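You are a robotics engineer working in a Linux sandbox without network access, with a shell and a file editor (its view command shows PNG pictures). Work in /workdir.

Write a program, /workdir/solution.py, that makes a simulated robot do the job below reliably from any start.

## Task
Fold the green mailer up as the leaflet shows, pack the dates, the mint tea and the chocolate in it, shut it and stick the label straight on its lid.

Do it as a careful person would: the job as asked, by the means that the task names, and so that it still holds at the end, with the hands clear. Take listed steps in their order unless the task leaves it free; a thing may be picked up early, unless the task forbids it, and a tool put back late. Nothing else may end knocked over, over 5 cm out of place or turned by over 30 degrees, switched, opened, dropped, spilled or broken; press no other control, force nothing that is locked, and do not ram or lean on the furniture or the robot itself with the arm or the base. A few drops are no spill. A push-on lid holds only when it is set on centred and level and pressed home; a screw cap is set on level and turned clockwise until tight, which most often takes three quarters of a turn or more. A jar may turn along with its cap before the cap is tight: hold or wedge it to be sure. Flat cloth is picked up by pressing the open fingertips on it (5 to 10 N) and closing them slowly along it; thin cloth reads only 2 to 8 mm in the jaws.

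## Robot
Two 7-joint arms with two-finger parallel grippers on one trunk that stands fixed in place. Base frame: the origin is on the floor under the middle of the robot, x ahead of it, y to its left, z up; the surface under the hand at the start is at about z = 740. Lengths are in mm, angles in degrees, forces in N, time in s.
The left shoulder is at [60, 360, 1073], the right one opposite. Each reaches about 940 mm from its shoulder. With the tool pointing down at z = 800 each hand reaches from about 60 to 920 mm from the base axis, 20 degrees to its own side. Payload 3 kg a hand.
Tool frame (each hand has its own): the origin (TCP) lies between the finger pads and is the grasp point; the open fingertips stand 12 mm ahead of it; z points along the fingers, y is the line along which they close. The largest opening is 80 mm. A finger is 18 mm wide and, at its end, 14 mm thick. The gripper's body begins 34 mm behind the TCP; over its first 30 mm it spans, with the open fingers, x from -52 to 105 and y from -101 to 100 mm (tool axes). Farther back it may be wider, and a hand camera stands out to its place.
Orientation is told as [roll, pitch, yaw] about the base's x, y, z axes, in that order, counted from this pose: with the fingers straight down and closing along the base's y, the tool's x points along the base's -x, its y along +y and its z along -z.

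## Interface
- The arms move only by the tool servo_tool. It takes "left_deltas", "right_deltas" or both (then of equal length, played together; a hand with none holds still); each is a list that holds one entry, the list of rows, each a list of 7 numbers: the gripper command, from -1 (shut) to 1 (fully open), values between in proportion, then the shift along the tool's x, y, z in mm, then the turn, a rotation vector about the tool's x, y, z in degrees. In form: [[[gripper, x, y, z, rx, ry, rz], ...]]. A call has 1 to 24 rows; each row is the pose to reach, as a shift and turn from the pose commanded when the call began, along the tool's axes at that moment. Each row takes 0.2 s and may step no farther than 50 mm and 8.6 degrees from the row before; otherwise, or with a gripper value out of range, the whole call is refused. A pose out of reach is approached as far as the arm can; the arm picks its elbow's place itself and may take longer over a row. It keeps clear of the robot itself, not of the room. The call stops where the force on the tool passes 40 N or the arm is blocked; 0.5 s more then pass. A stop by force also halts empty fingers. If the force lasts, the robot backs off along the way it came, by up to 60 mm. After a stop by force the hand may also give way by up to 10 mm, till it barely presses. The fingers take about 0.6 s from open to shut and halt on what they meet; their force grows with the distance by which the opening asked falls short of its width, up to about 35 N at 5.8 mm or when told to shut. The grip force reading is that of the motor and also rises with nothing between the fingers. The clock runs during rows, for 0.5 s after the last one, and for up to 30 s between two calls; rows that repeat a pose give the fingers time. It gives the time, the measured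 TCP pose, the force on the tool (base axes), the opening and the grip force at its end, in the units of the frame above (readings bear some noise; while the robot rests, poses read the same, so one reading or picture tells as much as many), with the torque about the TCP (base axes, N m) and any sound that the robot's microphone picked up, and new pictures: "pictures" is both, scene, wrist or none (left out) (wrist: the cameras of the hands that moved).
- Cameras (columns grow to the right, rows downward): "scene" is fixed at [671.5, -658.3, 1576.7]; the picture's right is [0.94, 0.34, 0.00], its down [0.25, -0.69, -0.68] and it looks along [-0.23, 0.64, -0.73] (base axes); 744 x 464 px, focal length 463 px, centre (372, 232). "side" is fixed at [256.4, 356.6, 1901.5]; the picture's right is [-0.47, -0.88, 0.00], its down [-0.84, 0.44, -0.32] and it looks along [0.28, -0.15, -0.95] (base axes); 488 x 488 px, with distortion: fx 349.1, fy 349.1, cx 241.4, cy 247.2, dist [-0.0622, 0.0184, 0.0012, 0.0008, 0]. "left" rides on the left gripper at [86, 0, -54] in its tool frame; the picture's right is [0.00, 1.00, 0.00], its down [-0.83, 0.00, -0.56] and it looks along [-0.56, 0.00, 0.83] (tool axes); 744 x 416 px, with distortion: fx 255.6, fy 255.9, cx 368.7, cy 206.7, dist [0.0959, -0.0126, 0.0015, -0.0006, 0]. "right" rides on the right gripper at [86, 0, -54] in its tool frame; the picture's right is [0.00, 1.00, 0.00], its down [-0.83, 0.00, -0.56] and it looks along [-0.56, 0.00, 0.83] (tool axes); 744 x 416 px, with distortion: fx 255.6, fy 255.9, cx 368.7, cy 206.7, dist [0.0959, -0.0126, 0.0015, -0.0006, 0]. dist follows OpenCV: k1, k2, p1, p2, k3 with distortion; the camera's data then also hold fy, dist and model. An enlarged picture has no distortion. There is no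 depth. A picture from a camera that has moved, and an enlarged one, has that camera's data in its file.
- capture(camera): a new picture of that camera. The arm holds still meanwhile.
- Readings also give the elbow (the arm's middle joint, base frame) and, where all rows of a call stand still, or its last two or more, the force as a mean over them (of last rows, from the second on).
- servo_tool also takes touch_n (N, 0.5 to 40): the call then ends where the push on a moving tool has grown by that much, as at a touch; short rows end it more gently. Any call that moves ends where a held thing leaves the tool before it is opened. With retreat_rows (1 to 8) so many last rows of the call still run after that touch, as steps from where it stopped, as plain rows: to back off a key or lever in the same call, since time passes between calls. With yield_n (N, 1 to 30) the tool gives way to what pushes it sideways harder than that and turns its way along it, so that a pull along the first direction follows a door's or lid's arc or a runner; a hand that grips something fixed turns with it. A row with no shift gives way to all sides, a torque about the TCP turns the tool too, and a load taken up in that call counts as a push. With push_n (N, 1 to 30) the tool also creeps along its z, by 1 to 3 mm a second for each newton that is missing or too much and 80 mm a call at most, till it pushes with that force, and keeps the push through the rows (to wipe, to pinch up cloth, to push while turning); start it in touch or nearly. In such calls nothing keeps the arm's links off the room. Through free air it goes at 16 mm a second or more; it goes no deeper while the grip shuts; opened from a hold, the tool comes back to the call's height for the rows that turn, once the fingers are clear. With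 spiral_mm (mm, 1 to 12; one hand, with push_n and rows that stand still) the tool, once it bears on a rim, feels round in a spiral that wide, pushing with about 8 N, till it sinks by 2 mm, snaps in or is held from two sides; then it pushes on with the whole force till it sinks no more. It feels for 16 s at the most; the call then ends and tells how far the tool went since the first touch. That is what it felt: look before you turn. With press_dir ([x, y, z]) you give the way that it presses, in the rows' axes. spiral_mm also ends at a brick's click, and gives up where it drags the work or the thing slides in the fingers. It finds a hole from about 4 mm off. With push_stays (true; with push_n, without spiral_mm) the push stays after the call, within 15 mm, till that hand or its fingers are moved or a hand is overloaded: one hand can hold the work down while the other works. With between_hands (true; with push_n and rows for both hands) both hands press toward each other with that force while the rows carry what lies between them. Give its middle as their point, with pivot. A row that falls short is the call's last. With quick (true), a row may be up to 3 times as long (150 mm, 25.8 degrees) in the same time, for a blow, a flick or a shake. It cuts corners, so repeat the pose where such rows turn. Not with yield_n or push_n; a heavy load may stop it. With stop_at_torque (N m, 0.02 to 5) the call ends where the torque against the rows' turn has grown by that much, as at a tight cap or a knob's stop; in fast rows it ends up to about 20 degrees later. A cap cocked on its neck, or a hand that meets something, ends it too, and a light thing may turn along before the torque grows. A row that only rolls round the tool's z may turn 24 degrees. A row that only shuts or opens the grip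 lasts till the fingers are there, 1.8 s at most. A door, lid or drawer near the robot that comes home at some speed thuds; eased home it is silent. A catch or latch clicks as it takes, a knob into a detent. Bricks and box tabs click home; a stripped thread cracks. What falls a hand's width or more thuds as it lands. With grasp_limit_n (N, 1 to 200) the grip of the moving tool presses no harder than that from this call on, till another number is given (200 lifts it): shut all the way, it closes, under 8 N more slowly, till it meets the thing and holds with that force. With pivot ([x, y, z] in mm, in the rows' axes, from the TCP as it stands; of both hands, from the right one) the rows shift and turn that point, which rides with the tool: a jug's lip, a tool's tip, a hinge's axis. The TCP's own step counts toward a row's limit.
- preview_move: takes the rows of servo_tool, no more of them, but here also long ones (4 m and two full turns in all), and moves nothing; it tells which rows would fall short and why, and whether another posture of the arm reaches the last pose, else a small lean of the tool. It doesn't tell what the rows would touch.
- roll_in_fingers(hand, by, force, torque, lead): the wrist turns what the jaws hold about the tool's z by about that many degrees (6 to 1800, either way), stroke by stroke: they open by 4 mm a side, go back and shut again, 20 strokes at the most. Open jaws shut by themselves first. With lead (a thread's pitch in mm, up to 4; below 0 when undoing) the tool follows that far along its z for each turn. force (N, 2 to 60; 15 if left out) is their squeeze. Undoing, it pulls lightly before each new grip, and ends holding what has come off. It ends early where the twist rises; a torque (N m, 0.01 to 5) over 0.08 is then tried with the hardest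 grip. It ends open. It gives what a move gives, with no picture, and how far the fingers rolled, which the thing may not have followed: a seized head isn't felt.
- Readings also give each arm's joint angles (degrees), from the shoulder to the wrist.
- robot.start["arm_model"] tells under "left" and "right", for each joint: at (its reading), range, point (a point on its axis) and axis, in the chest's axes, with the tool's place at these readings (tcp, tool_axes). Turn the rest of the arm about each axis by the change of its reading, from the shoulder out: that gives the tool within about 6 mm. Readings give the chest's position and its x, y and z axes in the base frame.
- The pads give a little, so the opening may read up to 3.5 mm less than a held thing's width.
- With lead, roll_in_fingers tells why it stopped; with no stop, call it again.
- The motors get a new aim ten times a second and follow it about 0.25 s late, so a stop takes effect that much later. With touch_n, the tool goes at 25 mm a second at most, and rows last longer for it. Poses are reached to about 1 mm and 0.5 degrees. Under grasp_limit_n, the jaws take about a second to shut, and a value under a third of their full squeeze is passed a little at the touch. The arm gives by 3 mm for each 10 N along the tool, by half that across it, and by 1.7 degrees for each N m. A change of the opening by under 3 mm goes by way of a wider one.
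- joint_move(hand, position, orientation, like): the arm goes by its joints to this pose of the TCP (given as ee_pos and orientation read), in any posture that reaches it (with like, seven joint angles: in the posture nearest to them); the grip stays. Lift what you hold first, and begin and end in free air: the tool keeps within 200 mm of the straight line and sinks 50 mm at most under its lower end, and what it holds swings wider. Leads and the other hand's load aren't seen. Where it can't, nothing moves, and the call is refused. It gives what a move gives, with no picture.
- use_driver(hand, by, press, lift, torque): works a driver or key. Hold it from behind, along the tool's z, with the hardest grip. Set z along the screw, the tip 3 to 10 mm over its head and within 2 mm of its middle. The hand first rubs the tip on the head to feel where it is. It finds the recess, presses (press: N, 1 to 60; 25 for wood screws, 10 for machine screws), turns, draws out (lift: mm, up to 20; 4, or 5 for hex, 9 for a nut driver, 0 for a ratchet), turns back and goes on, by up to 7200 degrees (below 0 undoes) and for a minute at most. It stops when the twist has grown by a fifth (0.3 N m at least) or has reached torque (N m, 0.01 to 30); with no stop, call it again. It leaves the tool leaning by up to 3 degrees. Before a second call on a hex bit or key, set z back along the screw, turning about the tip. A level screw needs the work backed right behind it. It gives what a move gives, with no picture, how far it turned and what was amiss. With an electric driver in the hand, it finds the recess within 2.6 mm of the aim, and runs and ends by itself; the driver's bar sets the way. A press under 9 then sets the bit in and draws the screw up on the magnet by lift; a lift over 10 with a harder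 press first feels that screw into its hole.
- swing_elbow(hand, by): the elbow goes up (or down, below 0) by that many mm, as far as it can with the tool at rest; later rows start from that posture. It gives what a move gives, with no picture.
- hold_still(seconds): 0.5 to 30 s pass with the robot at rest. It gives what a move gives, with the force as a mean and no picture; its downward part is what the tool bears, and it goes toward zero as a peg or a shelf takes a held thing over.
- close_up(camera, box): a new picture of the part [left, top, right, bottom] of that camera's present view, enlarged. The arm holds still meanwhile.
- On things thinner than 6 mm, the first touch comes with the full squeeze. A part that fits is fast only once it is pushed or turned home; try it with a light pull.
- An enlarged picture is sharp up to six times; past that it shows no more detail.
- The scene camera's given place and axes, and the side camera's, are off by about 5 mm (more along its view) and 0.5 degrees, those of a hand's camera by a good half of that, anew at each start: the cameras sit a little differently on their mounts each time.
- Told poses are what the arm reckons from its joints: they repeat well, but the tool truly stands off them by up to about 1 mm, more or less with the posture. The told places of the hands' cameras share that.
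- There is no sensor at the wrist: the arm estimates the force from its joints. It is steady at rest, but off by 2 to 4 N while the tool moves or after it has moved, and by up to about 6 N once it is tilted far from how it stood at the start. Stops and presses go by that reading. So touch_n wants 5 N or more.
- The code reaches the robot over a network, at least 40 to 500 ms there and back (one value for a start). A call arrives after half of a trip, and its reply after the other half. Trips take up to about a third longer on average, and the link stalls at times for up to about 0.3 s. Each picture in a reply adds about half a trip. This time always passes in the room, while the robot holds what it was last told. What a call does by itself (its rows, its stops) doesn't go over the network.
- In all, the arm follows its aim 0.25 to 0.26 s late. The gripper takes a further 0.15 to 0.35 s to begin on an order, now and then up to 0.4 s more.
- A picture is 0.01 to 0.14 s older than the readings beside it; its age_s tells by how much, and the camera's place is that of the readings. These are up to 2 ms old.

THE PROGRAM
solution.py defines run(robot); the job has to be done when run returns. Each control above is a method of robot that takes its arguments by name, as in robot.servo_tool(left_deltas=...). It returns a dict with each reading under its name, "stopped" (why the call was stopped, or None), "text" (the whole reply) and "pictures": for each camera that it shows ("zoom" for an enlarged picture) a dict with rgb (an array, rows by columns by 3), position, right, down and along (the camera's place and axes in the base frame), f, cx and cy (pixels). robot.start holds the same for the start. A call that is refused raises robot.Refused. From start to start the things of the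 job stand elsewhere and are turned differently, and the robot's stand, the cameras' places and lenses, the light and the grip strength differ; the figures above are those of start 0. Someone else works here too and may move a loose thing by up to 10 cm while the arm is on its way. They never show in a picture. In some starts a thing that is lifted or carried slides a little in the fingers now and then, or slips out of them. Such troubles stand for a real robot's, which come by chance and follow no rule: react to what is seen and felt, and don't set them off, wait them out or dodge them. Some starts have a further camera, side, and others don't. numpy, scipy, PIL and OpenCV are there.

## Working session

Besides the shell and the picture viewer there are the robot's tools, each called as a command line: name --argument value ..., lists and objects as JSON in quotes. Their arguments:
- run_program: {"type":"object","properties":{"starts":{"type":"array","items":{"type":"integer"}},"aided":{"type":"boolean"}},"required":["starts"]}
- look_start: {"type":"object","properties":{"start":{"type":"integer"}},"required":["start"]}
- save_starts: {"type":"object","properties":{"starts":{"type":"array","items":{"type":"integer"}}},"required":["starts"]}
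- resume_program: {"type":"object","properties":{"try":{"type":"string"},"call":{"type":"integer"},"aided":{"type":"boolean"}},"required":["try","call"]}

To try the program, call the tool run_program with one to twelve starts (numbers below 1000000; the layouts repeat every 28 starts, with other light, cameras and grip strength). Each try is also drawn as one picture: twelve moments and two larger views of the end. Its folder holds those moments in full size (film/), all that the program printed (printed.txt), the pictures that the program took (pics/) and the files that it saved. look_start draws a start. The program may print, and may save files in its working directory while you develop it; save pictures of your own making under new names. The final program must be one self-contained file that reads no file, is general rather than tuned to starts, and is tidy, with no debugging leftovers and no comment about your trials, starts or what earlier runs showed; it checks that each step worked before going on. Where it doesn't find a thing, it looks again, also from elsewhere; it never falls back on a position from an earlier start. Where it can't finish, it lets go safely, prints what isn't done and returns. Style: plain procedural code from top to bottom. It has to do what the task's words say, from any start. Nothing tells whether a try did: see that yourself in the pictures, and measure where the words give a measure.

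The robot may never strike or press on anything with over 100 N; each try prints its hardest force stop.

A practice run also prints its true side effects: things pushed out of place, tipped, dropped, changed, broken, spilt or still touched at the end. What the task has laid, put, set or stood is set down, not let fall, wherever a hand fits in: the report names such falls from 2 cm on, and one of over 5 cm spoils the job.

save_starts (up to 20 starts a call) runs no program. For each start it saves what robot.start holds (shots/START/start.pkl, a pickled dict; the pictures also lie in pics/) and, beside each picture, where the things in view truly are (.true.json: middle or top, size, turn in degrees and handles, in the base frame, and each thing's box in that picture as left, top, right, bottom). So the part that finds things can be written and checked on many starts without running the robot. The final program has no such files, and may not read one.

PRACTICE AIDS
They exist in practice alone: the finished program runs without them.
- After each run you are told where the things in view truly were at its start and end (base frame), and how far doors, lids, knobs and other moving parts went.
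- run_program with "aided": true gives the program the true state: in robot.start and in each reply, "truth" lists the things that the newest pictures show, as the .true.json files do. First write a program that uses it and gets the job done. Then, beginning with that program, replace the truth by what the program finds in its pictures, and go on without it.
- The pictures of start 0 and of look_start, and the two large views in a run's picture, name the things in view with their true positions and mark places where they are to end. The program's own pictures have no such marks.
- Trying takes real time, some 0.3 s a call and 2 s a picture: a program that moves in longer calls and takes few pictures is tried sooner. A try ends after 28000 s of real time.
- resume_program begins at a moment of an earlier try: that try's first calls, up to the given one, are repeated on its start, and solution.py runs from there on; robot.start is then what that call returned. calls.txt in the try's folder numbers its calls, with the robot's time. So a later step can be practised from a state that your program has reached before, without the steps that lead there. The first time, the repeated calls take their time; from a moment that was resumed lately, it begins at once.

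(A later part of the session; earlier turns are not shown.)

```bash
cd /workdir && cat src/10_base.py src/30_find.py
```

```text
"""Fold the green mailer, pack the three goods, shut it and stick the label on its lid.

Lengths are in mm, angles in degrees, forces in N. The mailer's frame has its origin on the table
under the middle of the base panel, x toward the lid, y to the left and z up.
"""
from contextlib import suppress
from types import SimpleNamespace

import cv2
import numpy as np
from scipy import ndimage
from scipy.spatial.transform import Rotation

SIDE = {'left': 1, 'right': -1}
OTHER = {'left': 'right', 'right': 'left'}
SHOULDER = {'left': (60, 360), 'right': (60, -360)}
TABLE_Z = 740.0
DOWN = np.diag([-1.0, 1.0, -1.0, 1.0])  # the tool with its fingers straight down
TIP = (0, 0, 12)                        # the fingertips in the tool's frame
FIST = 2                                # the opening of fingers that push and hold nothing
BACK = 16                               # the backs of such fingers, from the tool's axis

HALF_CARD = 1.5   # half of the card's thickness
WALL_X = 51.3     # creases of the front and the back wall
WALL_Y = 103.0    # creases of the outer side walls
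HEIGHT = 73.0     # of the walls
LID_DEPTH = 99.3
TUCK_DEPTH = 66.4

rig = SimpleNamespace(robot=None, reply=None, aim={}, grip={}, holds={}, pushes={},
                      carried=None, latched=[], clicked=False)
room = SimpleNamespace(places={})  # where the things lie, and how far each spot is from them
known = {}  # all that was measured: the mailer's pose and folds, the cameras' seats


class Setback(Exception):
    """A step did not work."""


# ---------------------------------------------------------------- geometry

def unit(angle):
    return np.array([np.cos(np.radians(angle)), np.sin(np.radians(angle))])


def wrap(angle, middle=0.0, period=360.0):
    return (angle - middle + period / 2) % period - period / 2 + middle


def ramp(value, start, end):
    return np.clip((value - start) / (end - start), 0, 1)


def shift(x, y, z):
    pose = np.eye(4)
    pose[:3, 3] = x, y, z
    return pose


def turn(x=0.0, y=0.0, z=0.0):
    """The turn by a rotation vector."""
    pose = np.eye(4)
    pose[:3, :3] = cv2.Rodrigues(np.radians([x, y, z]))[0]
    return pose


def turn_of(pose):
    return Rotation.from_matrix(pose[:3, :3]).as_rotvec(degrees=True)


def yaw_of(pose):
    return np.degrees(np.arctan2(pose[1, 0], pose[0, 0]))


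def apart(a, b):
    """How far two poses differ: by their places, or by how far their turn moves the hand's body."""
    return max(np.linalg.norm(a[:3, 3] - b[:3, 3]), 1.7 * np.linalg.norm(turn_of(a.T @ b)))


def out_of(pose, points):
    return np.asarray(points) @ pose[:3, :3].T + pose[:3, 3]


def into(pose, points):
    return (np.asarray(points) - pose[:3, 3]) @ pose[:3, :3]


def unit_rows(vectors):
    return vectors / np.maximum(np.linalg.norm(vectors, axis=-1, keepdims=True), 1e-9)


def mailer(values=known):
    return shift(values['x'], values['y'], values['z']) @ turn(z=values['yaw'])


# ---------------------------------------------------------------- motion

def at(x, y, z, yaw=0, lx=0, ly=0, grip=None, point=TIP, frame=None):
    """A waypoint with a point of the tool at (x, y, z); the hand leans by lx, ly toward +x, +y."""
    frame = mailer() if frame is None else frame
    posture = turn(y=lx) @ turn(x=-ly) @ turn(z=yaw) @ DOWN
    return frame @ shift(x, y, z) @ posture @ shift(*-np.array(point, float)), grip


def by(hand, x=0, y=0, z=0, grip=None):
    """A waypoint shifted from the hand's present aim along the mailer's axes."""
    return shift(*mailer()[:3, :3] @ [x, y, z]) @ rig.aim[hand], grip


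def measured(hand):
    pose = shift(*rig.reply[hand + '_ee_pos'])
    pose[:3, :3] = Rotation.from_euler('xyz', rig.reply[hand + '_orientation'], degrees=True).as_matrix()
    return pose @ DOWN


def tip(hand):
    return into(mailer(), out_of(measured(hand), TIP))


def downward(hand):
    return (-rig.aim[hand][2, :3]).tolist()


def opening(hand):
    return rig.reply[hand + '_grip_width']


def coordinates(hand, pose):
    """Place, lean and yaw of a pose, with the yaw on the side to which the wrist can turn."""
    up = -pose[:3, 2]
    lean = unit_rows(np.cross([0, 0, 1], up)) * np.degrees(np.arccos(np.clip(up[2], -1, 1)))
    yaw = wrap(yaw_of(turn(*-lean) @ pose @ DOWN), SIDE[hand] * (0.9 * np.linalg.norm(lean) - 50))
    return np.r_[pose[:3, 3], lean[:2], yaw]


def pose_from(c):
    return shift(*c[:3]) @ turn(c[3], c[4]) @ turn(z=c[5]) @ DOWN


def rows_through(ways, step, swing):
    """Each hand's rows through its waypoints, in time with the other; fast legs ease out."""
    rows = {hand: [(rig.aim[hand], rig.grip[hand])] for hand in ways}
    for leg in range(max(map(len, ways.values()))):
        legs, length, angle = {}, 0, 0
        for hand, way in ways.items():
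            pose, grip = way[min(leg, len(way) - 1)]
            a, b = coordinates(hand, rows[hand][-1][0]), coordinates(hand, pose)
            legs[hand] = a, b, rows[hand][-1][1] if grip is None else grip
            probes = [pose_from(c) for c in np.linspace(a, b, 5)]
            angle = max(angle, *[4 * np.linalg.norm(turn_of(p.T @ q)) for p, q in zip(probes, probes[1:])])
            length = max(length, np.linalg.norm(b[:3] - a[:3]))
        count = max(1, int(np.ceil(max(length / step, angle / swing) - 1e-3)))
        shares = [i / count for i in range(1, count)]
        if length / count > 14:
            shares += [1 - 0.4 / count, 1 - 0.12 / count]
        for hand, (a, b, grip) in legs.items():
            rows[hand] += [(pose_from(a + share * (b - a)), grip) for share in shares + [1]]
    return {hand: rows[hand][1:] for hand in ways}


def delta(hand, pose, grip):
    change = np.linalg.inv(rig.aim[hand]) @ pose
    return np.r_[np.clip(grip / 40 - 1, -1, 1), change[:3, 3], turn_of(change)].tolist()


def move(ways, step=40, swing=8, wait=0, retreat=True, **options):
    """Move hands through their waypoints by at most `step` and `swing` a row, then rest `wait` rows."""
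    rows = {hand: way + way[-1:] * wait for hand, way in rows_through(ways, step, swing).items()}
    done, total = 0, max(map(len, rows.values()))
    rig.pushes = {hand: force for hand, force in rig.pushes.items() if hand not in ways}
    while done < total:
        deltas = {hand + '_deltas': [[delta(hand, *row) for row in rows[hand][done:done + 24]]] for hand in ways}
        reply = rig.reply = rig.robot.servo_tool(**deltas, **options)
        trouble = reply['stopped']
        rig.clicked |= 'click' in str(reply.get('heard'))
        for hand in ways:
            rig.aim[hand], rig.grip[hand] = rows[hand][done:done + 24][-1]
            short = apart(rig.aim[hand], measured(hand)) if f'{hand} hand out of reach' in reply['text'] else 0
            if trouble or 'push_n' in options or short > 3:
                rig.aim[hand] = measured(hand)
            if short > 10:
                trouble = 'a pose is out of reach'
        if not trouble:
            done += 24
        elif trouble.startswith('stopped in row ') and got_over(trouble, ways):
            done += max(1, int(trouble.split()[3].strip(':')) - 1)
        else:
            rig.aim = {hand: measured(hand) for hand in SIDE}
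            if retreat and any(f'({hand} hand)' in trouble for hand in ways):
                move({hand: [row_before(hand, rows[hand][:done + 24])] for hand in ways}, step=10, retreat=False)
            raise Setback(trouble)


def got_over(trouble, moving):
    """Two stops do no harm: card that slides off a pushing hand, and a single jolt in the holding hand."""
    for hand, force in rig.pushes.items():
        if hand not in moving and f'({hand} hand)' in trouble and 'force' in trouble:
            rig.aim[hand] = measured(hand)
            keep_pushing(hand, force)
            del rig.pushes[hand]
            return True
    return 'held thing left' in trouble and not rig.carried and not any(hand in rig.holds for hand in moving)


def row_before(hand, rows):
    """A waypoint a little way back along the rows on which a hand got stuck."""
    distances = [apart(pose, measured(hand)) for pose, _ in rows]
    passed = [index for index in range(np.argmin(distances)) if distances[index] > 25]
    return rows[max(passed, default=0)][0], None


def go(hand, *way, **options):
    move({hand: way}, **options)


def settle(hand, *way, **options):
    """Move to a place in free air and there take the aim from the readings, as a press offsets it."""
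    go(hand, *way, wait=2, **options)
    if apart(rig.aim[hand], measured(hand)) > 1:
        rig.aim[hand] = measured(hand)


def feel(hand, waypoint, step=2):
    """Move toward a waypoint until the hand touches something."""
    with suppress(Setback):
        go(hand, waypoint, step=step, touch_n=7, retreat=False)


def bear_down(hand, force):
    """Aim below the surface until the give of the arm makes up the force."""
    goal = rig.reply[hand + '_contact_force'][2] + force
    for _ in range(5):
        missing = goal - rig.reply[hand + '_contact_force'][2]
        if abs(missing) > 2.5:
            go(hand, by(hand, z=-0.3 * missing), step=2, wait=1)


def keep_pushing(hand, force, already=0):
    """Push straight down until the hand moves again, also through stops of the other hand."""
    bear_down(hand, 0.7 * force - already)
    go(hand, by(hand), wait=4, push_n=force, push_stays=True, press_dir=downward(hand))
    rig.pushes[hand] = force


def unwind(hand, position, orientation):
    """Go to a pose with the arm in its plain posture, if there is a way."""
    with suppress(rig.robot.Refused):
        rig.reply = rig.robot.joint_move(hand=hand, position=list(position), orientation=list(orientation),
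                                         like=[-SIDE[hand] * 10, 0, 0, 140, 0, 45, 0])
        rig.aim[hand] = measured(hand)


def raise_elbow(hand):
    """Undo the drift of an arm's posture, which would lead its wrist into the stops later on."""
    if abs(rig.reply[hand + '_joint angles'][2]) > 30:
        with suppress(rig.robot.Refused):
            rig.reply = rig.robot.swing_elbow(hand=hand, by=200)
    _, pitch, twist, *_ = rig.reply[hand + '_joint angles']
    if abs(twist) > 30 and abs(pitch) < 20:
        unwind(hand, rig.reply[hand + '_ee_pos'], rig.reply[hand + '_orientation'])


def dwell(seconds):
    rig.reply = rig.robot.hold_still(seconds=seconds)


# ---------------------------------------------------------------- finding things

GOODS = {'dates': (120, 45), 'mint tea': (110, 46), 'chocolate': (120, 42)}
GOODS_HEIGHT = 16
BOARD_HEIGHT = 9
LABEL_SIZE = 70
FEEDER_HEIGHT = 75
LABEL_SHIFT = [f'label {name}' for name in ('x', 'y', 'z', 'roll', 'pitch', 'yaw')]
LABEL_PINCH = 24.4  # the label's frame lies this far from its middle, level with the fingertips


def label_poses(values):
    offset = [values[name] for name in LABEL_SHIFT]
    return np.array([values['label'] @ shift(*offset[:3]) @ turn(*offset[3:])])


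LABEL = make_sheet({'label': rectangle(LABEL_PINCH - 35, LABEL_PINCH + 35, -35, 35)}, 0, 3)
LABEL.poses, LABEL.colour = label_poses, 'white'


def grid(xs, ys, z=0.0):
    return np.stack(np.broadcast_arrays(np.reshape(xs, (-1, 1)), np.reshape(ys, (1, -1)), float(z)), axis=-1)


def search(views, values, span, swing):
    """The mailer's pose at which the pictures are green inside of its outline and not around it."""
    poses = panel_poses(values)
    probes = np.concatenate([placed(poses, BOX.owner, BOX.points + out * BOX.normals)
                             for out in (-25, -10, 10, 25)])[::13]
    signs = [np.where(crossings(BOX, poses, camera(view)[:3, 3], probes)[0].min(axis=0) < 0, 1, -1) for view in views]
    steps = np.arange(-span, span + 1, 15)
    shifts = grid(steps, steps).reshape(-1, 1, 3)
    trials = []
    for yaw in np.arange(-swing, swing + 1, 6):
        points = out_of(mailer(values) @ turn(z=yaw), into(mailer(values), probes)) + shifts
        merit = 0
        for view, sign in zip(views, signs):
            pixels = project(view, points)
            merit += ((sample(view, 'green', pixels) - 0.3) * in_picture(view, pixels)) @ sign
        trials.append((merit.max(), *shifts[merit.argmax(), 0, :2], yaw))
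    _, x, y, yaw = max(trials)
    return {**values, 'x': values['x'] + x, 'y': values['y'] + y, 'yaw': wrap(values['yaw'] + yaw)}


def scan(views, values, name, low, high):
    """The angle of one fold that explains the most borders."""
    trials = []
    for angle in np.arange(low, high + 1, 3.0):
        hits, counts = agreement(BOX, views, {**values, name: angle}, 5)
        trials.append((hits.sum() - 0.3 * counts.sum() - 0.04 * abs(angle - values[name]), angle))
    return max(trials)[1]


def measure(views, values, doubts):
    """Fit the mailer; `doubts` gives the range of each fold that may have changed."""
    spread = {**{name: 2 for name in FOLDS if name not in rig.latched}, 'x': 20, 'y': 20, 'yaw': 8,
              **dict.fromkeys(SEAT['left'][:3] + SEAT['right'][:3], 0.7)}
    for reaches in ((24, 16, 10, 6), (12, 8, 5, 3)):
        for name, (low, high) in doubts.items():
            values = {**values, name: scan(views, values, name, low, high)}
            spread[name] = np.clip(high - low, 0.01, 10)
        values = fit(BOX, views, values, spread, reaches)
    hits, counts = agreement(BOX, views, values, 3)
    return SimpleNamespace(values={name: values[name] for name in (*PANELS, 'x', 'y', 'yaw')},
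                           merit=2 * hits.sum() - counts.sum(), quality=hits.sum() / max(counts.sum(), 60),
                           misfits=[name for name, hit, count in zip(PANELS, hits, counts) if hit < 0.6 * count - 2])


def look(doubts=None, thorough=False):
    """Measure the mailer anew with both cameras; a thorough look also searches for folds that do not fit."""
    views, doubts = [picture(hand) for hand in SIDE], doubts or {}
    best = measure(views, known, doubts)
    if best.quality < 0.75:
        other = measure(views, search(views, known, 120, 30), doubts)
        best = other if other.merit > best.merit + 12 else best
    if thorough and best.misfits:
        suspects = {*best.misfits, *[PANELS[name][0] for name in best.misfits]} - set(rig.latched)
        other = measure(views, known | best.values, {name: FOLDS[name] for name in FOLDS if name in suspects})
        best = other if other.merit > best.merit + 12 else best
    if best.quality < 0.5:
        raise Setback('the mailer does not look as it should')
    known.update(best.values)


def find_patch(views, colour, size, heights, centre, span):
    """The rectangle of a size that shows a colour best at all heights: its merit and its frame."""
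    cell = span / 100
    steps = np.arange(-100, 101) * cell
    votes, chances = 0, 1e-3
    for view in views:
        layers = [grid(centre[0] + steps, centre[1] + steps, known['z'] + height) for height in heights]
        seen = in_sight(view, layers[-1]) / np.linalg.norm(layers[-1] - view.pose[:3, 3], axis=-1) ** 4 * 1e12
        votes += seen * np.min([sample(view, colour, project(view, points)) for points in layers], axis=0)
        chances += seen
    mask = cv2.morphologyEx(votes / chances, cv2.MORPH_CLOSE, disc(5 / cell))
    near = steps[abs(steps) < size[0] * 0.7 + 12]
    trials = []
    for yaw in range(0, 180, 2):
        outside = (abs(into(turn(z=yaw), grid(near, near))[..., :2]) - np.divide(size, 2)).max(axis=-1)
        inside = np.clip(0.5 - outside / cell, 0, 1)
        around = (outside < 12) - inside
        merit = cv2.filter2D(mask, -1, inside / inside.sum() - around / around.sum(), borderType=cv2.BORDER_REPLICATE)
        trials.append((merit.max(), *steps[list(np.unravel_index(merit.argmax(), merit.shape))], yaw))
    merit, x, y, yaw = max(trials)
    return merit, shift(centre[0] + x, centre[1] + y, known['z'] + heights[0]) @ turn(z=yaw)


def find_good(views, name, centre, span, floor=BOARD_HEIGHT):
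    """The frame under the middle of a good, with x along it, or None."""
    merit, frame = find_patch(views, name, GOODS[name], (floor, floor + GOODS_HEIGHT), centre, span)
    return frame if merit > 0.4 else None


def find_label(views, centre, span):
    """The frame of the label at the feeder's height, with x away from the robot, or None."""
    merit, frame = find_patch(views, 'white', (LABEL_SIZE, LABEL_SIZE), [FEEDER_HEIGHT], centre, span)
    if merit < 0.4:
        return None
    return shift(*frame[:3, 3]) @ turn(z=wrap(yaw_of(frame), 0, 90)) @ shift(-LABEL_PINCH, 0, 0)


def fit_label(views, frame, spread):
    """The label's offset from the frame where it should be, and its own frame."""
    values = {**known, 'label': frame, **dict.fromkeys(LABEL_SHIFT, 0.0)}
    values = fit(LABEL, views, values, dict(zip(LABEL_SHIFT, spread)), (24, 16, 10, 6, 4, 3))
    hits, counts = agreement(LABEL, views, values, 3)
    if hits[0] < 0.5 * max(counts[0], 40):
        raise Setback('the label is not where it should be')
    return [values[name] for name in LABEL_SHIFT], label_poses(values)[0]


def disc(radius):
    return cv2.getStructuringElement(cv2.MORPH_ELLIPSE, (2 * round(radius) + 1,) * 2)


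def look_down(frame, x, y, z, yaw, lx, ly):
    """Pictures from both hands, held at mirrored poses."""
    move({hand: [at(x, s * y, z, -s * yaw, lx, s * ly, 80, frame=frame)] for hand, s in SIDE.items()}, wait=3)
    return [picture(hand) for hand in SIDE]


def survey(attempt):
    """Find all things, and on the flat mailer measure how the hands' cameras truly sit."""
    known.update(dict.fromkeys([*PANELS, *SEAT['left'], *SEAT['right']], 0.0), x=520.0, y=0.0, z=TABLE_Z, yaw=0.0)
    high = look_down(mailer(), -60 + 50 * attempt, 330 - 60 * attempt, 340, 0, 20, 0)
    high += look_down(mailer(), 20, 170, 320, 0, 5, 0)
    known.update(fit(BOX, high, search(high, known, 240, 180), {'x': 30, 'y': 30, 'yaw': 10}))
    over = shift(np.clip(known['x'], 470, 560), known['y'] / 2, TABLE_Z)
    near = look_down(over, 0, 130, 230, 90, 0, 0) + look_down(over, -40, 150, 190, 0, -5, 15)
    spread = {'x': 30, 'y': 30, 'z': 0.5, 'yaw': 10}
    for hand in SIDE:
        spread.update(zip(SEAT[hand], (3, 3, 4, 0.4, 0.4, 0.4)))
    known.update(fit(BOX, high + near, known, spread, (16, 10, 6, 4, 3, 2)))
    for view in high + near:
        hits, counts = agreement(BOX, [view], known)
        if hits.sum() < 0.6 * counts.sum():
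            raise Setback('the flat mailer was not found')
    room.places = {name: find_good(high, name, (550, 200), 500) for name in GOODS}
    room.places['label'] = find_label(high, (550, -300), 400)
    for name, frame in room.places.items():
        if frame is None:
            raise Setback(f'the {name} was not found')
    map_room(high + near)
```

```bash
cd /workdir && cat src/20_vision.py src/40_room.py src/50_hold.py
```

```text
# ---------------------------------------------------------------- the mailer as a hinged sheet

def rectangle(x0, x1, y0, y1):
    return [(x0, y0), (x1, y0), (x1, y1), (x0, y1)]


def mailer_panels():
    """For each panel: the one it hangs on, a point of its crease, the crease's axis, its outline."""
    panels = {
        'base': (None, (51.3, 0), (0, 1), rectangle(-51.3, 51.3, -103, 103)),
        'front': ('base', (-51.3, 0), (0, 1), rectangle(-124.3, -51.3, -100, 100)),
        'back': ('base', (51.3, 0), (0, -1), rectangle(51.3, 124.3, -100, 100)),
        'lid': ('back', (124.3, 0), (0, -1), rectangle(124.3, 223.6, -92, 92)),
        'tuck': ('lid', (223.6, 0), (0, -1), [(223.6, -87), (268, -87), (283.5, -80.5), (290, -65),
                                              (290, 65), (283.5, 80.5), (268, 87), (223.6, 87)])}
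    ear = np.array([(54.5, 100), (122, 100), (120.5, 123), (106, 146.5), (54.5, 146.5)])
    wing = [(126.5, 92), (128, 104), (134, 119), (146, 135.5), (168, 155.5), (195, 155.5), (217, 92)]
    inner = [(-48.5, 183), (48.5, 183), (45.5, 253), (-45.5, 253)]
    for hand, s in SIDE.items():
        for name, parent, y, outline in (
                ('front ear', 'front', 100, ear * [-1, 1]), ('back ear', 'back', 100, ear),
                ('wing', 'lid', 92, wing), ('outer', 'base', 103, rectangle(-52.5, 52.5, 103, 176)),
                ('rim', hand + ' outer', 176, rectangle(-48.5, 48.5, 176, 183)),
                ('inner', hand + ' rim', 183, inner)):
            panels[f'{hand} {name}'] = parent, (0, s * y), (s, 0), np.array(outline) * [1, s]
    return panels


def make_sheet(outlines, half, spacing):
    """Convex panels as half planes, and points along their borders with the outward normals."""
    planes, points, normals, owner = {}, [], [], []
    for name, outline in outlines.items():
        corners = np.array(outline, float)
        sides = np.roll(corners, -1, axis=0) - corners
        outward = unit_rows(sides[:, ::-1] * [1, -1])
        outward *= np.sign(outward[0] @ (corners[0] - corners.mean(axis=0)))
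        planes[name] = outward, (outward * corners).sum(axis=1)
        for corner, side, normal in zip(corners, sides, outward):
            count = int(np.linalg.norm(side) / spacing)
            for i in range(count):
                points.append([*corner + side * (i + 1) / (count + 1), half])
                normals.append([*normal, 0])
                owner.append(name)
    points, normals = np.array(points), np.array(normals)
    beyond = (points + 0.5 * normals)[:, :2]
    crease = np.any([(beyond @ n.T - d).max(axis=1) < 0 for n, d in planes.values()], axis=0)
    return SimpleNamespace(planes=planes, points=points, normals=normals, crease=crease, half=half,
                           owner=np.array([list(planes).index(name) for name in owner]))


def panel_poses(values):
    """The base counts as a fold too: a barely raised lid outweighs it and tips it up."""
    poses = {}
    for name, (parent, crease, axis, _) in PANELS.items():
        fold = turn(axis[0] * values[name], axis[1] * values[name])
        fold[:3, 3] = [*crease, HALF_CARD] - fold[:3, :3] @ [*crease, HALF_CARD]
        poses[name] = (poses[parent] if parent else mailer(values)) @ fold
    return np.array(list(poses.values()))


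PANELS = mailer_panels()
FOLDS = {name: (-45 if 'ear' in name else -9, 111) for name in PANELS if name != 'base'} | {'lid': (-81, 96)}
BOX = make_sheet({name: panel[3] for name, panel in PANELS.items()}, HALF_CARD, 6)
BOX.poses, BOX.colour = panel_poses, 'green'
FRINGE = 0.25  # pixels of a border that the colour masks lose
GRAIN = 0.7    # borders are matched in steps of a pixel, but of no fewer millimetres than this
SEAT = {hand: [f'{hand} camera {i}' for i in range(6)] for hand in SIDE}


# ---------------------------------------------------------------- pictures

def picture(hand):
    """A picture from a hand's camera, with its colours sorted and the hands that may hide things."""
    shot = rig.robot.capture(camera=hand)['pictures'][hand]
    return make_view(hand, shot, {h: (measured(h), opening(h)) for h in SIDE})


def make_view(hand, shot, hands):
    pose = shift(*shot['position'])
    pose[:3, :3] = np.transpose([shot['right'], shot['down'], shot['along']])
    rgb = cv2.GaussianBlur(np.asarray(shot['rgb'], np.float32), (0, 0), 0.6) + 6
    red, blue = np.log(rgb[..., 0] / rgb[..., 1]), np.log(rgb[..., 2] / rgb[..., 1])
    light = rgb.min(axis=2) / np.percentile(rgb.min(axis=2), 99.8)
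    wood = (red > 0.08) & (red - blue > 0.3)
    colours = {
        'green': ramp(-red, 0.02, 0.32) * ramp(-blue, 0, 0.08),
        'white': ramp(light, 0.4, 0.9) * ramp(abs(red - blue), 0.4, 0.15),
        'wood': wood,
        'dates': ramp(red + blue, 0.08, 0.22) * ramp(red, 0.03, 0.1) * ramp(blue, -0.2, -0.1),
        'mint tea': ramp(-red, 0.06, 0.2) * ramp(blue, -0.18, -0.1) * ramp(blue, 0.18, 0.1),
        'chocolate': ramp(red - np.median(np.r_[red[wood], 0.2]), 0.06, 0.13) * ramp(red - blue, 0.4, 0.55)}
    return SimpleNamespace(hand=hand, shot=shot, pose=pose, hands=hands,
                           colours={name: np.float32(mask) for name, mask in colours.items()})


def camera(view, values=known):
    seat = [values[name] for name in SEAT[view.hand]]
    return view.pose @ shift(*seat[:3]) @ turn(*seat[3:])


def project(view, points, values=known):
    """Pixels of points; those outside of the lens's field get a place outside of the picture."""
    shot, local = view.shot, into(camera(view, values), points)
    x, y = np.moveaxis(np.clip(local[..., :2] / np.maximum(local[..., 2:], 1), -1.9, 1.9), -1, 0)
    k1, k2, p1, p2, k3 = shot.get('dist', np.zeros(5))
    r = np.minimum(x * x + y * y, 4)
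    radial = 1 + r * (k1 + r * (k2 + r * k3))
    u = x * radial + 2 * p1 * x * y + p2 * (r + 2 * x * x)
    v = y * radial + 2 * p2 * x * y + p1 * (r + 2 * y * y)
    return np.stack([shot['f'] * u + shot['cx'], shot.get('fy', shot['f']) * v + shot['cy']], axis=-1) - 0.5


def sample(view, colour, pixels):
    return cv2.remap(view.colours[colour], np.float32(pixels), None, cv2.INTER_LINEAR, borderMode=cv2.BORDER_REPLICATE)


def in_picture(view, pixels):
    return np.all((pixels > 4) & (pixels < np.array(view.shot['rgb'].shape[1::-1]) - 5), axis=-1)


def in_sight(view, points):
    """Which points lie within the picture and behind no part of a hand."""
    seen = in_picture(view, project(view, points))
    for hand, (pose, grip) in view.hands.items():
        parts = [((-23, -104, -130), (23, 104, -32)), ((-55, -20, -83), (-25, 20, -42))]
        for s in (1, -1):
            parts += [((-11, s * (grip / 2 - 2), -10), (11, s * (grip / 2 + 18), 15)),
                      ((-13, s * (grip / 2 + 4), -36), (13, s * (grip / 2 + 28), -10))]
        if hand != view.hand:
            parts += [((25, -17, -100), (108, 17, -47)), ((-55, -100, -290), (55, 100, -100))]
        eye = into(pose, camera(view)[:3, 3])
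        rays = into(pose, points) - eye + 1e-9
        for low, high in parts:
            a, b = (low - eye) / rays, (high - eye) / rays
            seen &= np.minimum(a, b).max(axis=-1).clip(0) > np.maximum(a, b).min(axis=-1).clip(None, 1)
    return seen


# ---------------------------------------------------------------- fitting a sheet to pictures

def placed(poses, owner, points):
    return np.einsum('nij,nj->ni', poses[owner, :3, :3], points) + poses[owner, :3, 3]


def crossings(sheet, poses, eye, points):
    """By how far the line of sight to each point misses each panel, and how far ahead of the point."""
    miss, ahead = [], []
    for pose, (normals, offsets) in zip(poses, sheet.planes.values()):
        start = into(pose, eye)
        rays = into(pose, points) - start
        share = (sheet.half - start[2]) / (rays[:, 2] + 1e-9)
        outside = ((start[:2] + share[:, None] * rays[:, :2]) @ normals.T - offsets).max(axis=1)
        miss.append(np.where(share > 0, outside, np.inf))
        ahead.append((1 - share) * np.linalg.norm(rays, axis=1))
    return np.array(miss), np.array(ahead)


def borders(sheet, view, values):
    """The border points at which the picture should change from the sheet's colour to another."""
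    poses, eye = sheet.poses(values), camera(view, values)[:3, 3]
    axes = poses[sheet.owner, :3, :3]
    to_eye = eye - placed(poses, sheet.owner, sheet.points)
    pixel = np.linalg.norm(to_eye, axis=1) / view.shot['f']
    to_eye = np.einsum('nji,nj->ni', axes, unit_rows(to_eye))
    face, edge = to_eye[:, 2], (to_eye * sheet.normals).sum(axis=1)
    points = sheet.points + sheet.half * (
        np.outer(np.sign(face) * np.where(sheet.crease, -edge, 1), [0, 0, 1])
        + (sheet.crease * abs(face))[:, None] * sheet.normals)
    reach = (2.5 * pixel / np.maximum(abs(face), 0.15))[:, None] * sheet.normals
    spots, beside = placed(poses, sheet.owner, points), placed(poses, sheet.owner, points + reach)
    enclosed = np.array([name in rig.latched and 'outer' not in name for name in sheet.planes])
    seen = in_sight(view, spots) & (abs(face) > 0.08) & ~enclosed[sheet.owner]
    other = np.arange(len(poses))[:, None] != sheet.owner
    miss, ahead = crossings(sheet, poses, eye, spots)
    seen &= ~np.any(other & ((miss < 4) & (ahead > 5) | (miss < 0) & (ahead > 0)), axis=0)
    clear = ~np.any(other & (crossings(sheet, poses, eye, beside)[0] < 0), axis=0)
    seen &= clear | (~sheet.crease & (2 * sheet.half * edge > 1.8 * pixel))
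    along = np.cross([0, 0, 1], sheet.normals[seen])
    pixels = project(view, spots[seen], values)
    tangent = project(view, placed(poses, sheet.owner[seen], points[seen] + along), values) - pixels
    outward = unit_rows(tangent[:, ::-1] * [1, -1])
    outward *= np.sign(((project(view, beside[seen], values) - pixels) * outward).sum(axis=1))[:, None]
    return SimpleNamespace(owner=sheet.owner[seen], points=points[seen], pixels=pixels, outward=outward,
                           grain=np.maximum(1, GRAIN / pixel[seen]))


def match(sheet, view, values, reach):
    """The borders with their offsets, in grains, to the nearest step of colour within reach."""
    found = borders(sheet, view, values)
    found.offset = found.strength = np.zeros(len(found.owner))
    if len(found.owner):
        steps = np.arange(-reach - 3, reach + 3.1, 0.25)
        across = np.outer(found.grain, steps)[..., None] * found.outward[:, None]
        lines = sample(view, sheet.colour, found.pixels[:, None] + across)
        drop = ndimage.correlate1d(lines, np.r_[np.ones(10), 0, -np.ones(10)] / 10, axis=1)
        peaks = (drop > 0.35) & (drop == ndimage.maximum_filter1d(drop, 13, axis=1)) & (abs(steps) <= reach)
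        merit = peaks * drop * np.exp(-(steps / reach) ** 2)
        found.offset, found.strength = steps[merit.argmax(axis=1)] + FRINGE, 1.0 * peaks.any(axis=1)
    return found


def agreement(sheet, views, values, tolerance=2.0):
    """For each panel, how many border points find their step of colour, and how many should."""
    hits, counts = np.zeros((2, len(sheet.planes)))
    for view in views:
        found = match(sheet, view, values, tolerance)
        hits += np.bincount(found.owner, found.strength, len(hits))
        counts += np.bincount(found.owner, None, len(hits))
    return hits, counts


def fit(sheet, views, values, spread, reaches=(16, 10, 6, 4, 3)):
    """The values that lay the sheet's borders on the pictures; `spread` tells how far each may be off."""
    names, sigma = list(spread), np.array(list(spread.values()), float)
    first = np.array([values[name] for name in names])
    for reach in reaches:
        found = [match(sheet, view, values, reach) for view in views]
        slopes = []
        for name in names:
            nudged = {**values, name: values[name] + 0.1}
            poses = sheet.poses(nudged)
            slopes.append(np.concatenate([
                ((project(view, placed(poses, f.owner, f.points), nudged) - f.pixels) * f.outward).sum(axis=1)
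                / f.grain for view, f in zip(views, found)]) / 0.1)
        slopes = np.transpose(slopes)
        offset, strength = np.concatenate([[f.offset, f.strength] for f in found], axis=1)
        now, change = np.array([values[name] for name in names]), np.zeros(len(names))
        for scale in reach * np.array([1, 0.6, 0.4, 0.3, 0.25]):
            weighted = slopes.T * (0.2 * strength / (1 + ((offset - slopes @ change) / scale) ** 2) ** 2)
            change = np.linalg.solve(weighted @ slopes + np.diag(sigma ** -2),
                                     weighted @ offset - (now - first) / sigma ** 2)
        values = {**values, **dict(zip(names, now + change))}
    return values


# ---------------------------------------------------------------- room on the table

CELL = 5
MAP = grid(np.arange(-100, 1300, CELL), np.arange(-900, 900, CELL))
SPOTS = grid(np.arange(350, 720, 10), np.arange(-250, 310, 10))  # where the mailer may be put

# For each stage: where the hands pass low beside the mailer, and the points that each has to reach.
STAGES = {
    'wing': ([(120, 320, -175, -90), (230, 275, -235, -175)], [('right', 215, -130), ('left', -25, 20)]),
    'walls': ([(290, 410, -75, 5), (-100, 100, 190, 335)], [('right', 300, -50), ('right', -120, -36), ('left', 0, 210)]),
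    'left': ([(-130, 70, 100, 400)], [('left', -30, 260), ('right', -50, -60)]),
    'right': ([(-130, 70, -385, -100)], [('right', -30, -260), ('left', -50, 60)]),
    'lid': ([(-100, 160, -230, -100), (-60, 250, -90, 330)], [('left', -40, 70), ('right', -40, -100)])}


def cells(points):
    index = np.rint((points[..., :2] - MAP[0, 0, :2]) / CELL).astype(int).clip(0, np.array(MAP.shape[:2]) - 1)
    return index[..., 0], index[..., 1]


def within(frame, x0, x1, y0, y1):
    x, y, _ = np.moveaxis(into(frame, MAP), -1, 0)
    return (x > x0) & (x < x1) & (y > y0) & (y < y1)


def distance_from(mask):
    return CELL * (ndimage.distance_transform_edt(~mask) - ndimage.distance_transform_edt(mask))


def map_room(views):
    """Map the table: a spot is free if some picture shows bare wood there, or the mailer lies on it."""
    table = MAP + [0, 0, known['z']]
    free = np.any([in_sight(view, table) & (sample(view, 'wood', project(view, table)) > 0.5) for view in views], axis=0)
    free = cv2.morphologyEx(np.uint8(free), cv2.MORPH_OPEN, disc(2))
    flat = into(mailer(), MAP)[..., :2]
    for normals, offsets in BOX.planes.values():
        free |= (flat @ normals.T - offsets).max(axis=-1) < 10
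    parts = ndimage.label(cv2.morphologyEx(free, cv2.MORPH_CLOSE, disc(4)))[0]
    free = parts == parts[cells(mailer()[:3, 3])]
    room.edge = np.percentile(MAP[free.argmax(axis=0)[free.any(axis=0)], 0, 0], 45)
    board = np.any([within(room.places[name], -72, 72, -45, 45) for name in GOODS], axis=0)
    feeder = within(room.places['label'], -12, 135, -62, 62)
    tall = feeder | (~free & (MAP[..., 0] > room.edge + 60) & (distance_from(board | feeder) > 50))
    room.from_tall, room.from_board = distance_from(tall), distance_from(board)


def crowding(places, yaw, zones=(), reaches=()):
    """How badly the hands would fare with the mailer at each of these places."""
    cost = np.zeros(places.shape[:-1])
    for x0, x1, y0, y1 in zones:
        points = out_of(turn(z=yaw), grid(np.linspace(x0, x1, 9), np.linspace(y0, y1, 9)).reshape(-1, 3))
        cost += ((25 - room.from_tall[cells(places[..., None, :] + points)].min(axis=-1)).clip(0) / 6) ** 2
    for hand, x, y in reaches:
        radius = np.linalg.norm((places + out_of(turn(z=yaw), (x, y, 0)))[..., :2] - SHOULDER[hand], axis=-1)
        cost += ((radius - 770).clip(0) / 6) ** 2 + ((380 - radius).clip(0) / 15) ** 2
    return cost


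def obstruction(yaw, margin=20):
    """How badly the mailer itself would fit at each spot, with a margin to the board."""
    points = into(mailer(), placed(panel_poses(known), BOX.owner, BOX.points))[::3]
    index = cells(SPOTS[..., None, :] + out_of(turn(z=yaw), points))
    return (((20 - room.from_tall[index].min(axis=-1)).clip(0) / 4) ** 2
            + (5 * (1 - room.from_board[index].min(axis=-1) / margin).clip(0)) ** 2
            + ((room.edge + 90 - SPOTS[..., 0]).clip(0) / 6) ** 2)


def plan_slide(stage, slack=2.5):
    """Poses (x, y, yaw) that lead the mailer to the best place for a stage; none if it stands well."""
    def cost(yaw):
        liking = ((SPOTS[..., 0] - 470) / 60) ** 2 + ((SPOTS[..., 1] - 30) / 150) ** 2 + (yaw / 12) ** 2
        return liking + obstruction(yaw, 120 if stage == 'lid' else 20) + crowding(SPOTS, yaw, *STAGES[stage])

    away = np.linalg.norm(SPOTS[..., :2] - [known['x'], known['y']], axis=-1)
    costs = {yaw: cost(yaw) for yaw in range(-25, 26, 5)}
    goal = min(costs, key=lambda yaw: costs[yaw].min())
    if cost(wrap(known['yaw'])).flat[away.argmin()] < costs[goal].min() + slack:
        return []
    yaws = np.linspace(wrap(known['yaw']), goal, max(9, int(abs(wrap(known['yaw']) - goal) / 5)))[1:]
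    effort = 0.1 * (grid(range(-4, 5), range(-4, 5)) ** 2).sum(axis=-1)
    totals = [away ** 2]
    for yaw in yaws:
        totals.append(ndimage.grey_erosion(totals[-1], structure=-effort, mode='nearest') + obstruction(yaw))
    path, onward = [], 100 * costs[goal]
    for yaw, total in zip(yaws[::-1], totals[::-1]):
        spot = SPOTS.reshape(-1, 3)[(total + onward).argmin()]
        path.insert(0, (spot[0], spot[1], yaw))
        onward = 0.001 * ((SPOTS - spot) ** 2).sum(axis=-1) + 1e9 * (abs(SPOTS - spot).max(axis=-1) > 41)
    return path


# ---------------------------------------------------------------- holding the mailer

def side_of(hand):
    """The side of the mailer that lies toward this hand."""
    return SIDE[hand] if abs(wrap(known['yaw'])) < 90 else -SIDE[hand]


def park(hand, *way, y=200):
    """Bring a hand to its own side of the mailer, from where its camera sees all of it."""
    s = SIDE[hand]
    frame = shift(max(known['x'], 440), known['y'], known['z']) @ turn(z=np.clip(wrap(known['yaw'], 0, 180), -20, 20))
    settle(hand, *way, at(-20, s * y, 170, 0, 0, s * 15, 80, frame=frame))
    raise_elbow(hand)


def let_go(hand):
    """Put back what the hand carries, draw its fingers out along their length and park it."""
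    if hand == 'left' and rig.carried:
        width, above, down = rig.carried
        if abs(opening(hand) - width) < 8:
            go(hand, by(hand, z=max(0, CARRY_HEIGHT - tip(hand)[2])), above, step=13)
            feel(hand, down, step=5)
        rig.carried = None
    hold = rig.holds.pop(hand, None)
    if hold in (None, 'pinch'):
        go(hand, by(hand, grip=min(80, opening(hand) + (60 if hold else 12))), wait=2, grasp_limit_n=SOFT_GRIP)
    way = []
    if tip(hand)[2] < 160 or abs(tip(hand)[1]) < 150:
        clear = shift(0, 0, 25) @ rig.aim[hand] @ shift(0, 0, -10)
        way = [(clear, None), (clear @ shift(0, 0, -75), None)]
    go(hand, by(hand), *way, step=20, grasp_limit_n=200)
    park(hand)


def approach(hand, way, **options):
    """Go along a way that is given relative to the mailer, and again if that has been moved meanwhile."""
    for _ in range(3):
        before = mailer()
        settle(hand, *way(), **options)
        look()
        if apart(before, mailer()) < 8:
            return
    raise Setback('the mailer does not stay put')


def press_on(hand, hold, x, y, z, force, **posture):
    """Hold the mailer down with two spread fingertips."""
    approach(hand, lambda: [at(x, y, z + 90, **posture), at(x, y, z + 45, **posture)])
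    go(hand, at(x, y, z + 8, **posture), at(x, y, z + 4, **posture), step=8)
    rig.holds[hand] = hold
    bear_down(hand, force)
    known['base'] = 0.0


def pinch_front_wall(hand, flip=0):
    """Take the front wall between the fingers: firmly if it is upright, lightly if it slants."""
    def fork(above, angle, grip=56):
        x, z = (61 if upright else 56) * unit(angle)
        return at(-WALL_X - x - upright * above / 4, s * 60, z - 8.5 + above, flip - s * 90,
                  lx=lean, grip=grip, frame=panel_poses(known)[0])

    s, upright = side_of(hand), known['front'] > 75
    lean = min(-3, 85 - known['back']) if upright else 0  # keeps the hand's body off the lid
    approach(hand, lambda: [fork(90, known['front']), fork(45, known['front'])])
    go(hand, fork(30, known['front']), fork(0, known['front']), step=12)
    rig.holds[hand] = 'pinch'
    go(hand, fork(0, 90 + lean if upright else known['front'], 0), wait=8, step=2, grasp_limit_n=200 if upright else 12)
    if not 1 < opening(hand) < (8 if upright else 35):
        raise Setback('the front wall is not between the fingers')


def pinch_side_wall(hand):
    """Take a rolled side wall between the fingers, leaning away from the flaps folded over the box."""
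    def fork(above, grip=40):
        return at(-22 - 0.7 * above, SIDE[hand] * 99.5, 60 + above, lx=-35, grip=grip)

    approach(hand, lambda: [fork(90), fork(45)])
    go(hand, fork(0), step=12)
    rig.holds[hand] = 'pinch'
    go(hand, fork(0, 0), wait=6, grasp_limit_n=20)
    if not 3 < opening(hand) < 15:
        raise Setback('the side wall is not between the fingers')


def slide(hand, path):
    """Lead the mailer over the table by a wall, as far along the path as the wrist can turn."""
    def length(flip):
        wrist = wrap(known['yaw'] + flip - side_of(hand) * 90, -SIDE[hand] * 80) - wrap(known['yaw'])
        return np.argmin([abs(wrist + yaw + SIDE[hand] * 80) < 120 for _, _, yaw in path] + [False])

    flip = max((0, 180), key=length)
    path = path[:length(flip)]
    settle(OTHER[hand], at(450, -SIDE[hand] * 400, 260, 0, 0, -SIDE[hand] * 20, frame=shift(0, 0, known['z'])))
    if known['tuck'] > 30:
        pinch_side_wall(hand)
    else:
        pinch_front_wall(hand, flip)
    if known['front'] <= 75:
        look({'front': (known['front'] - 3, known['front'] + 9 + 2 * known['base']), 'base': (0, known['base'])})
    grasp = np.linalg.inv(mailer()) @ rig.aim[hand]
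    try:
        go(hand, *[(shift(x, y, known['z'] + 4) @ turn(z=yaw) @ grasp, None) for x, y, yaw in path], step=13, swing=5.5)
        go(hand, by(hand, z=-4), step=2, wait=1)
    finally:
        pose = measured(hand) @ np.linalg.inv(grasp)
        known.update(x=pose[0, 3], y=pose[1, 3], yaw=yaw_of(pose))


def lay_out(stage):
    """Slide the flat mailer to where there is room for a stage, with its lid away from the robot."""
    for slack in (2.5, 4, 6, 9, 15):
        path = plan_slide(stage, slack)
        if not path:
            return
        rest = known['front']
        slide('right', path)
        let_go('right')
        park('left')
        look({'front': (rest - 6, rest + 9)})
    raise Setback('the mailer did not stay where it was slid')


def hold_front_wall(hand, stage):
    """Bring the mailer to the place for a stage and hold it down by its front wall."""
    if rig.holds.get(hand) == 'pinch':
        return
    path = plan_slide(stage)
    if path:
        slide(hand, path)
    else:
        pinch_front_wall(hand)
    keep_pushing(hand, 18)
    park(OTHER[hand])
    look()


def hold_side_wall():
    """The right hand holds the box down by the top of its right wall, as far out of the lid's way as it can."""
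    def on_top():
        return np.linalg.norm(tip('right') - (0, -99, HEIGHT + 10)) < 9

    if 'right' in rig.holds:
        if on_top():
            return
        let_go('right')
    path = plan_slide('lid', 8 if known['tuck'] > 30 else 2.5)
    if path and known['lid'] < 20:
        slide('left', path)
        let_go('left')
        park('right')
    for y in (-103.3, -101):
        press_on('right', 'side wall', 0, y, HEIGHT + 3, 17, yaw=-90, ly=-70, grip=58, point=(-8.8, 0, 9.5))
        if on_top():
            keep_pushing('right', 25, 17)
            return look()
        let_go('right')
    raise Setback('the fingers missed the top of the right wall')
```

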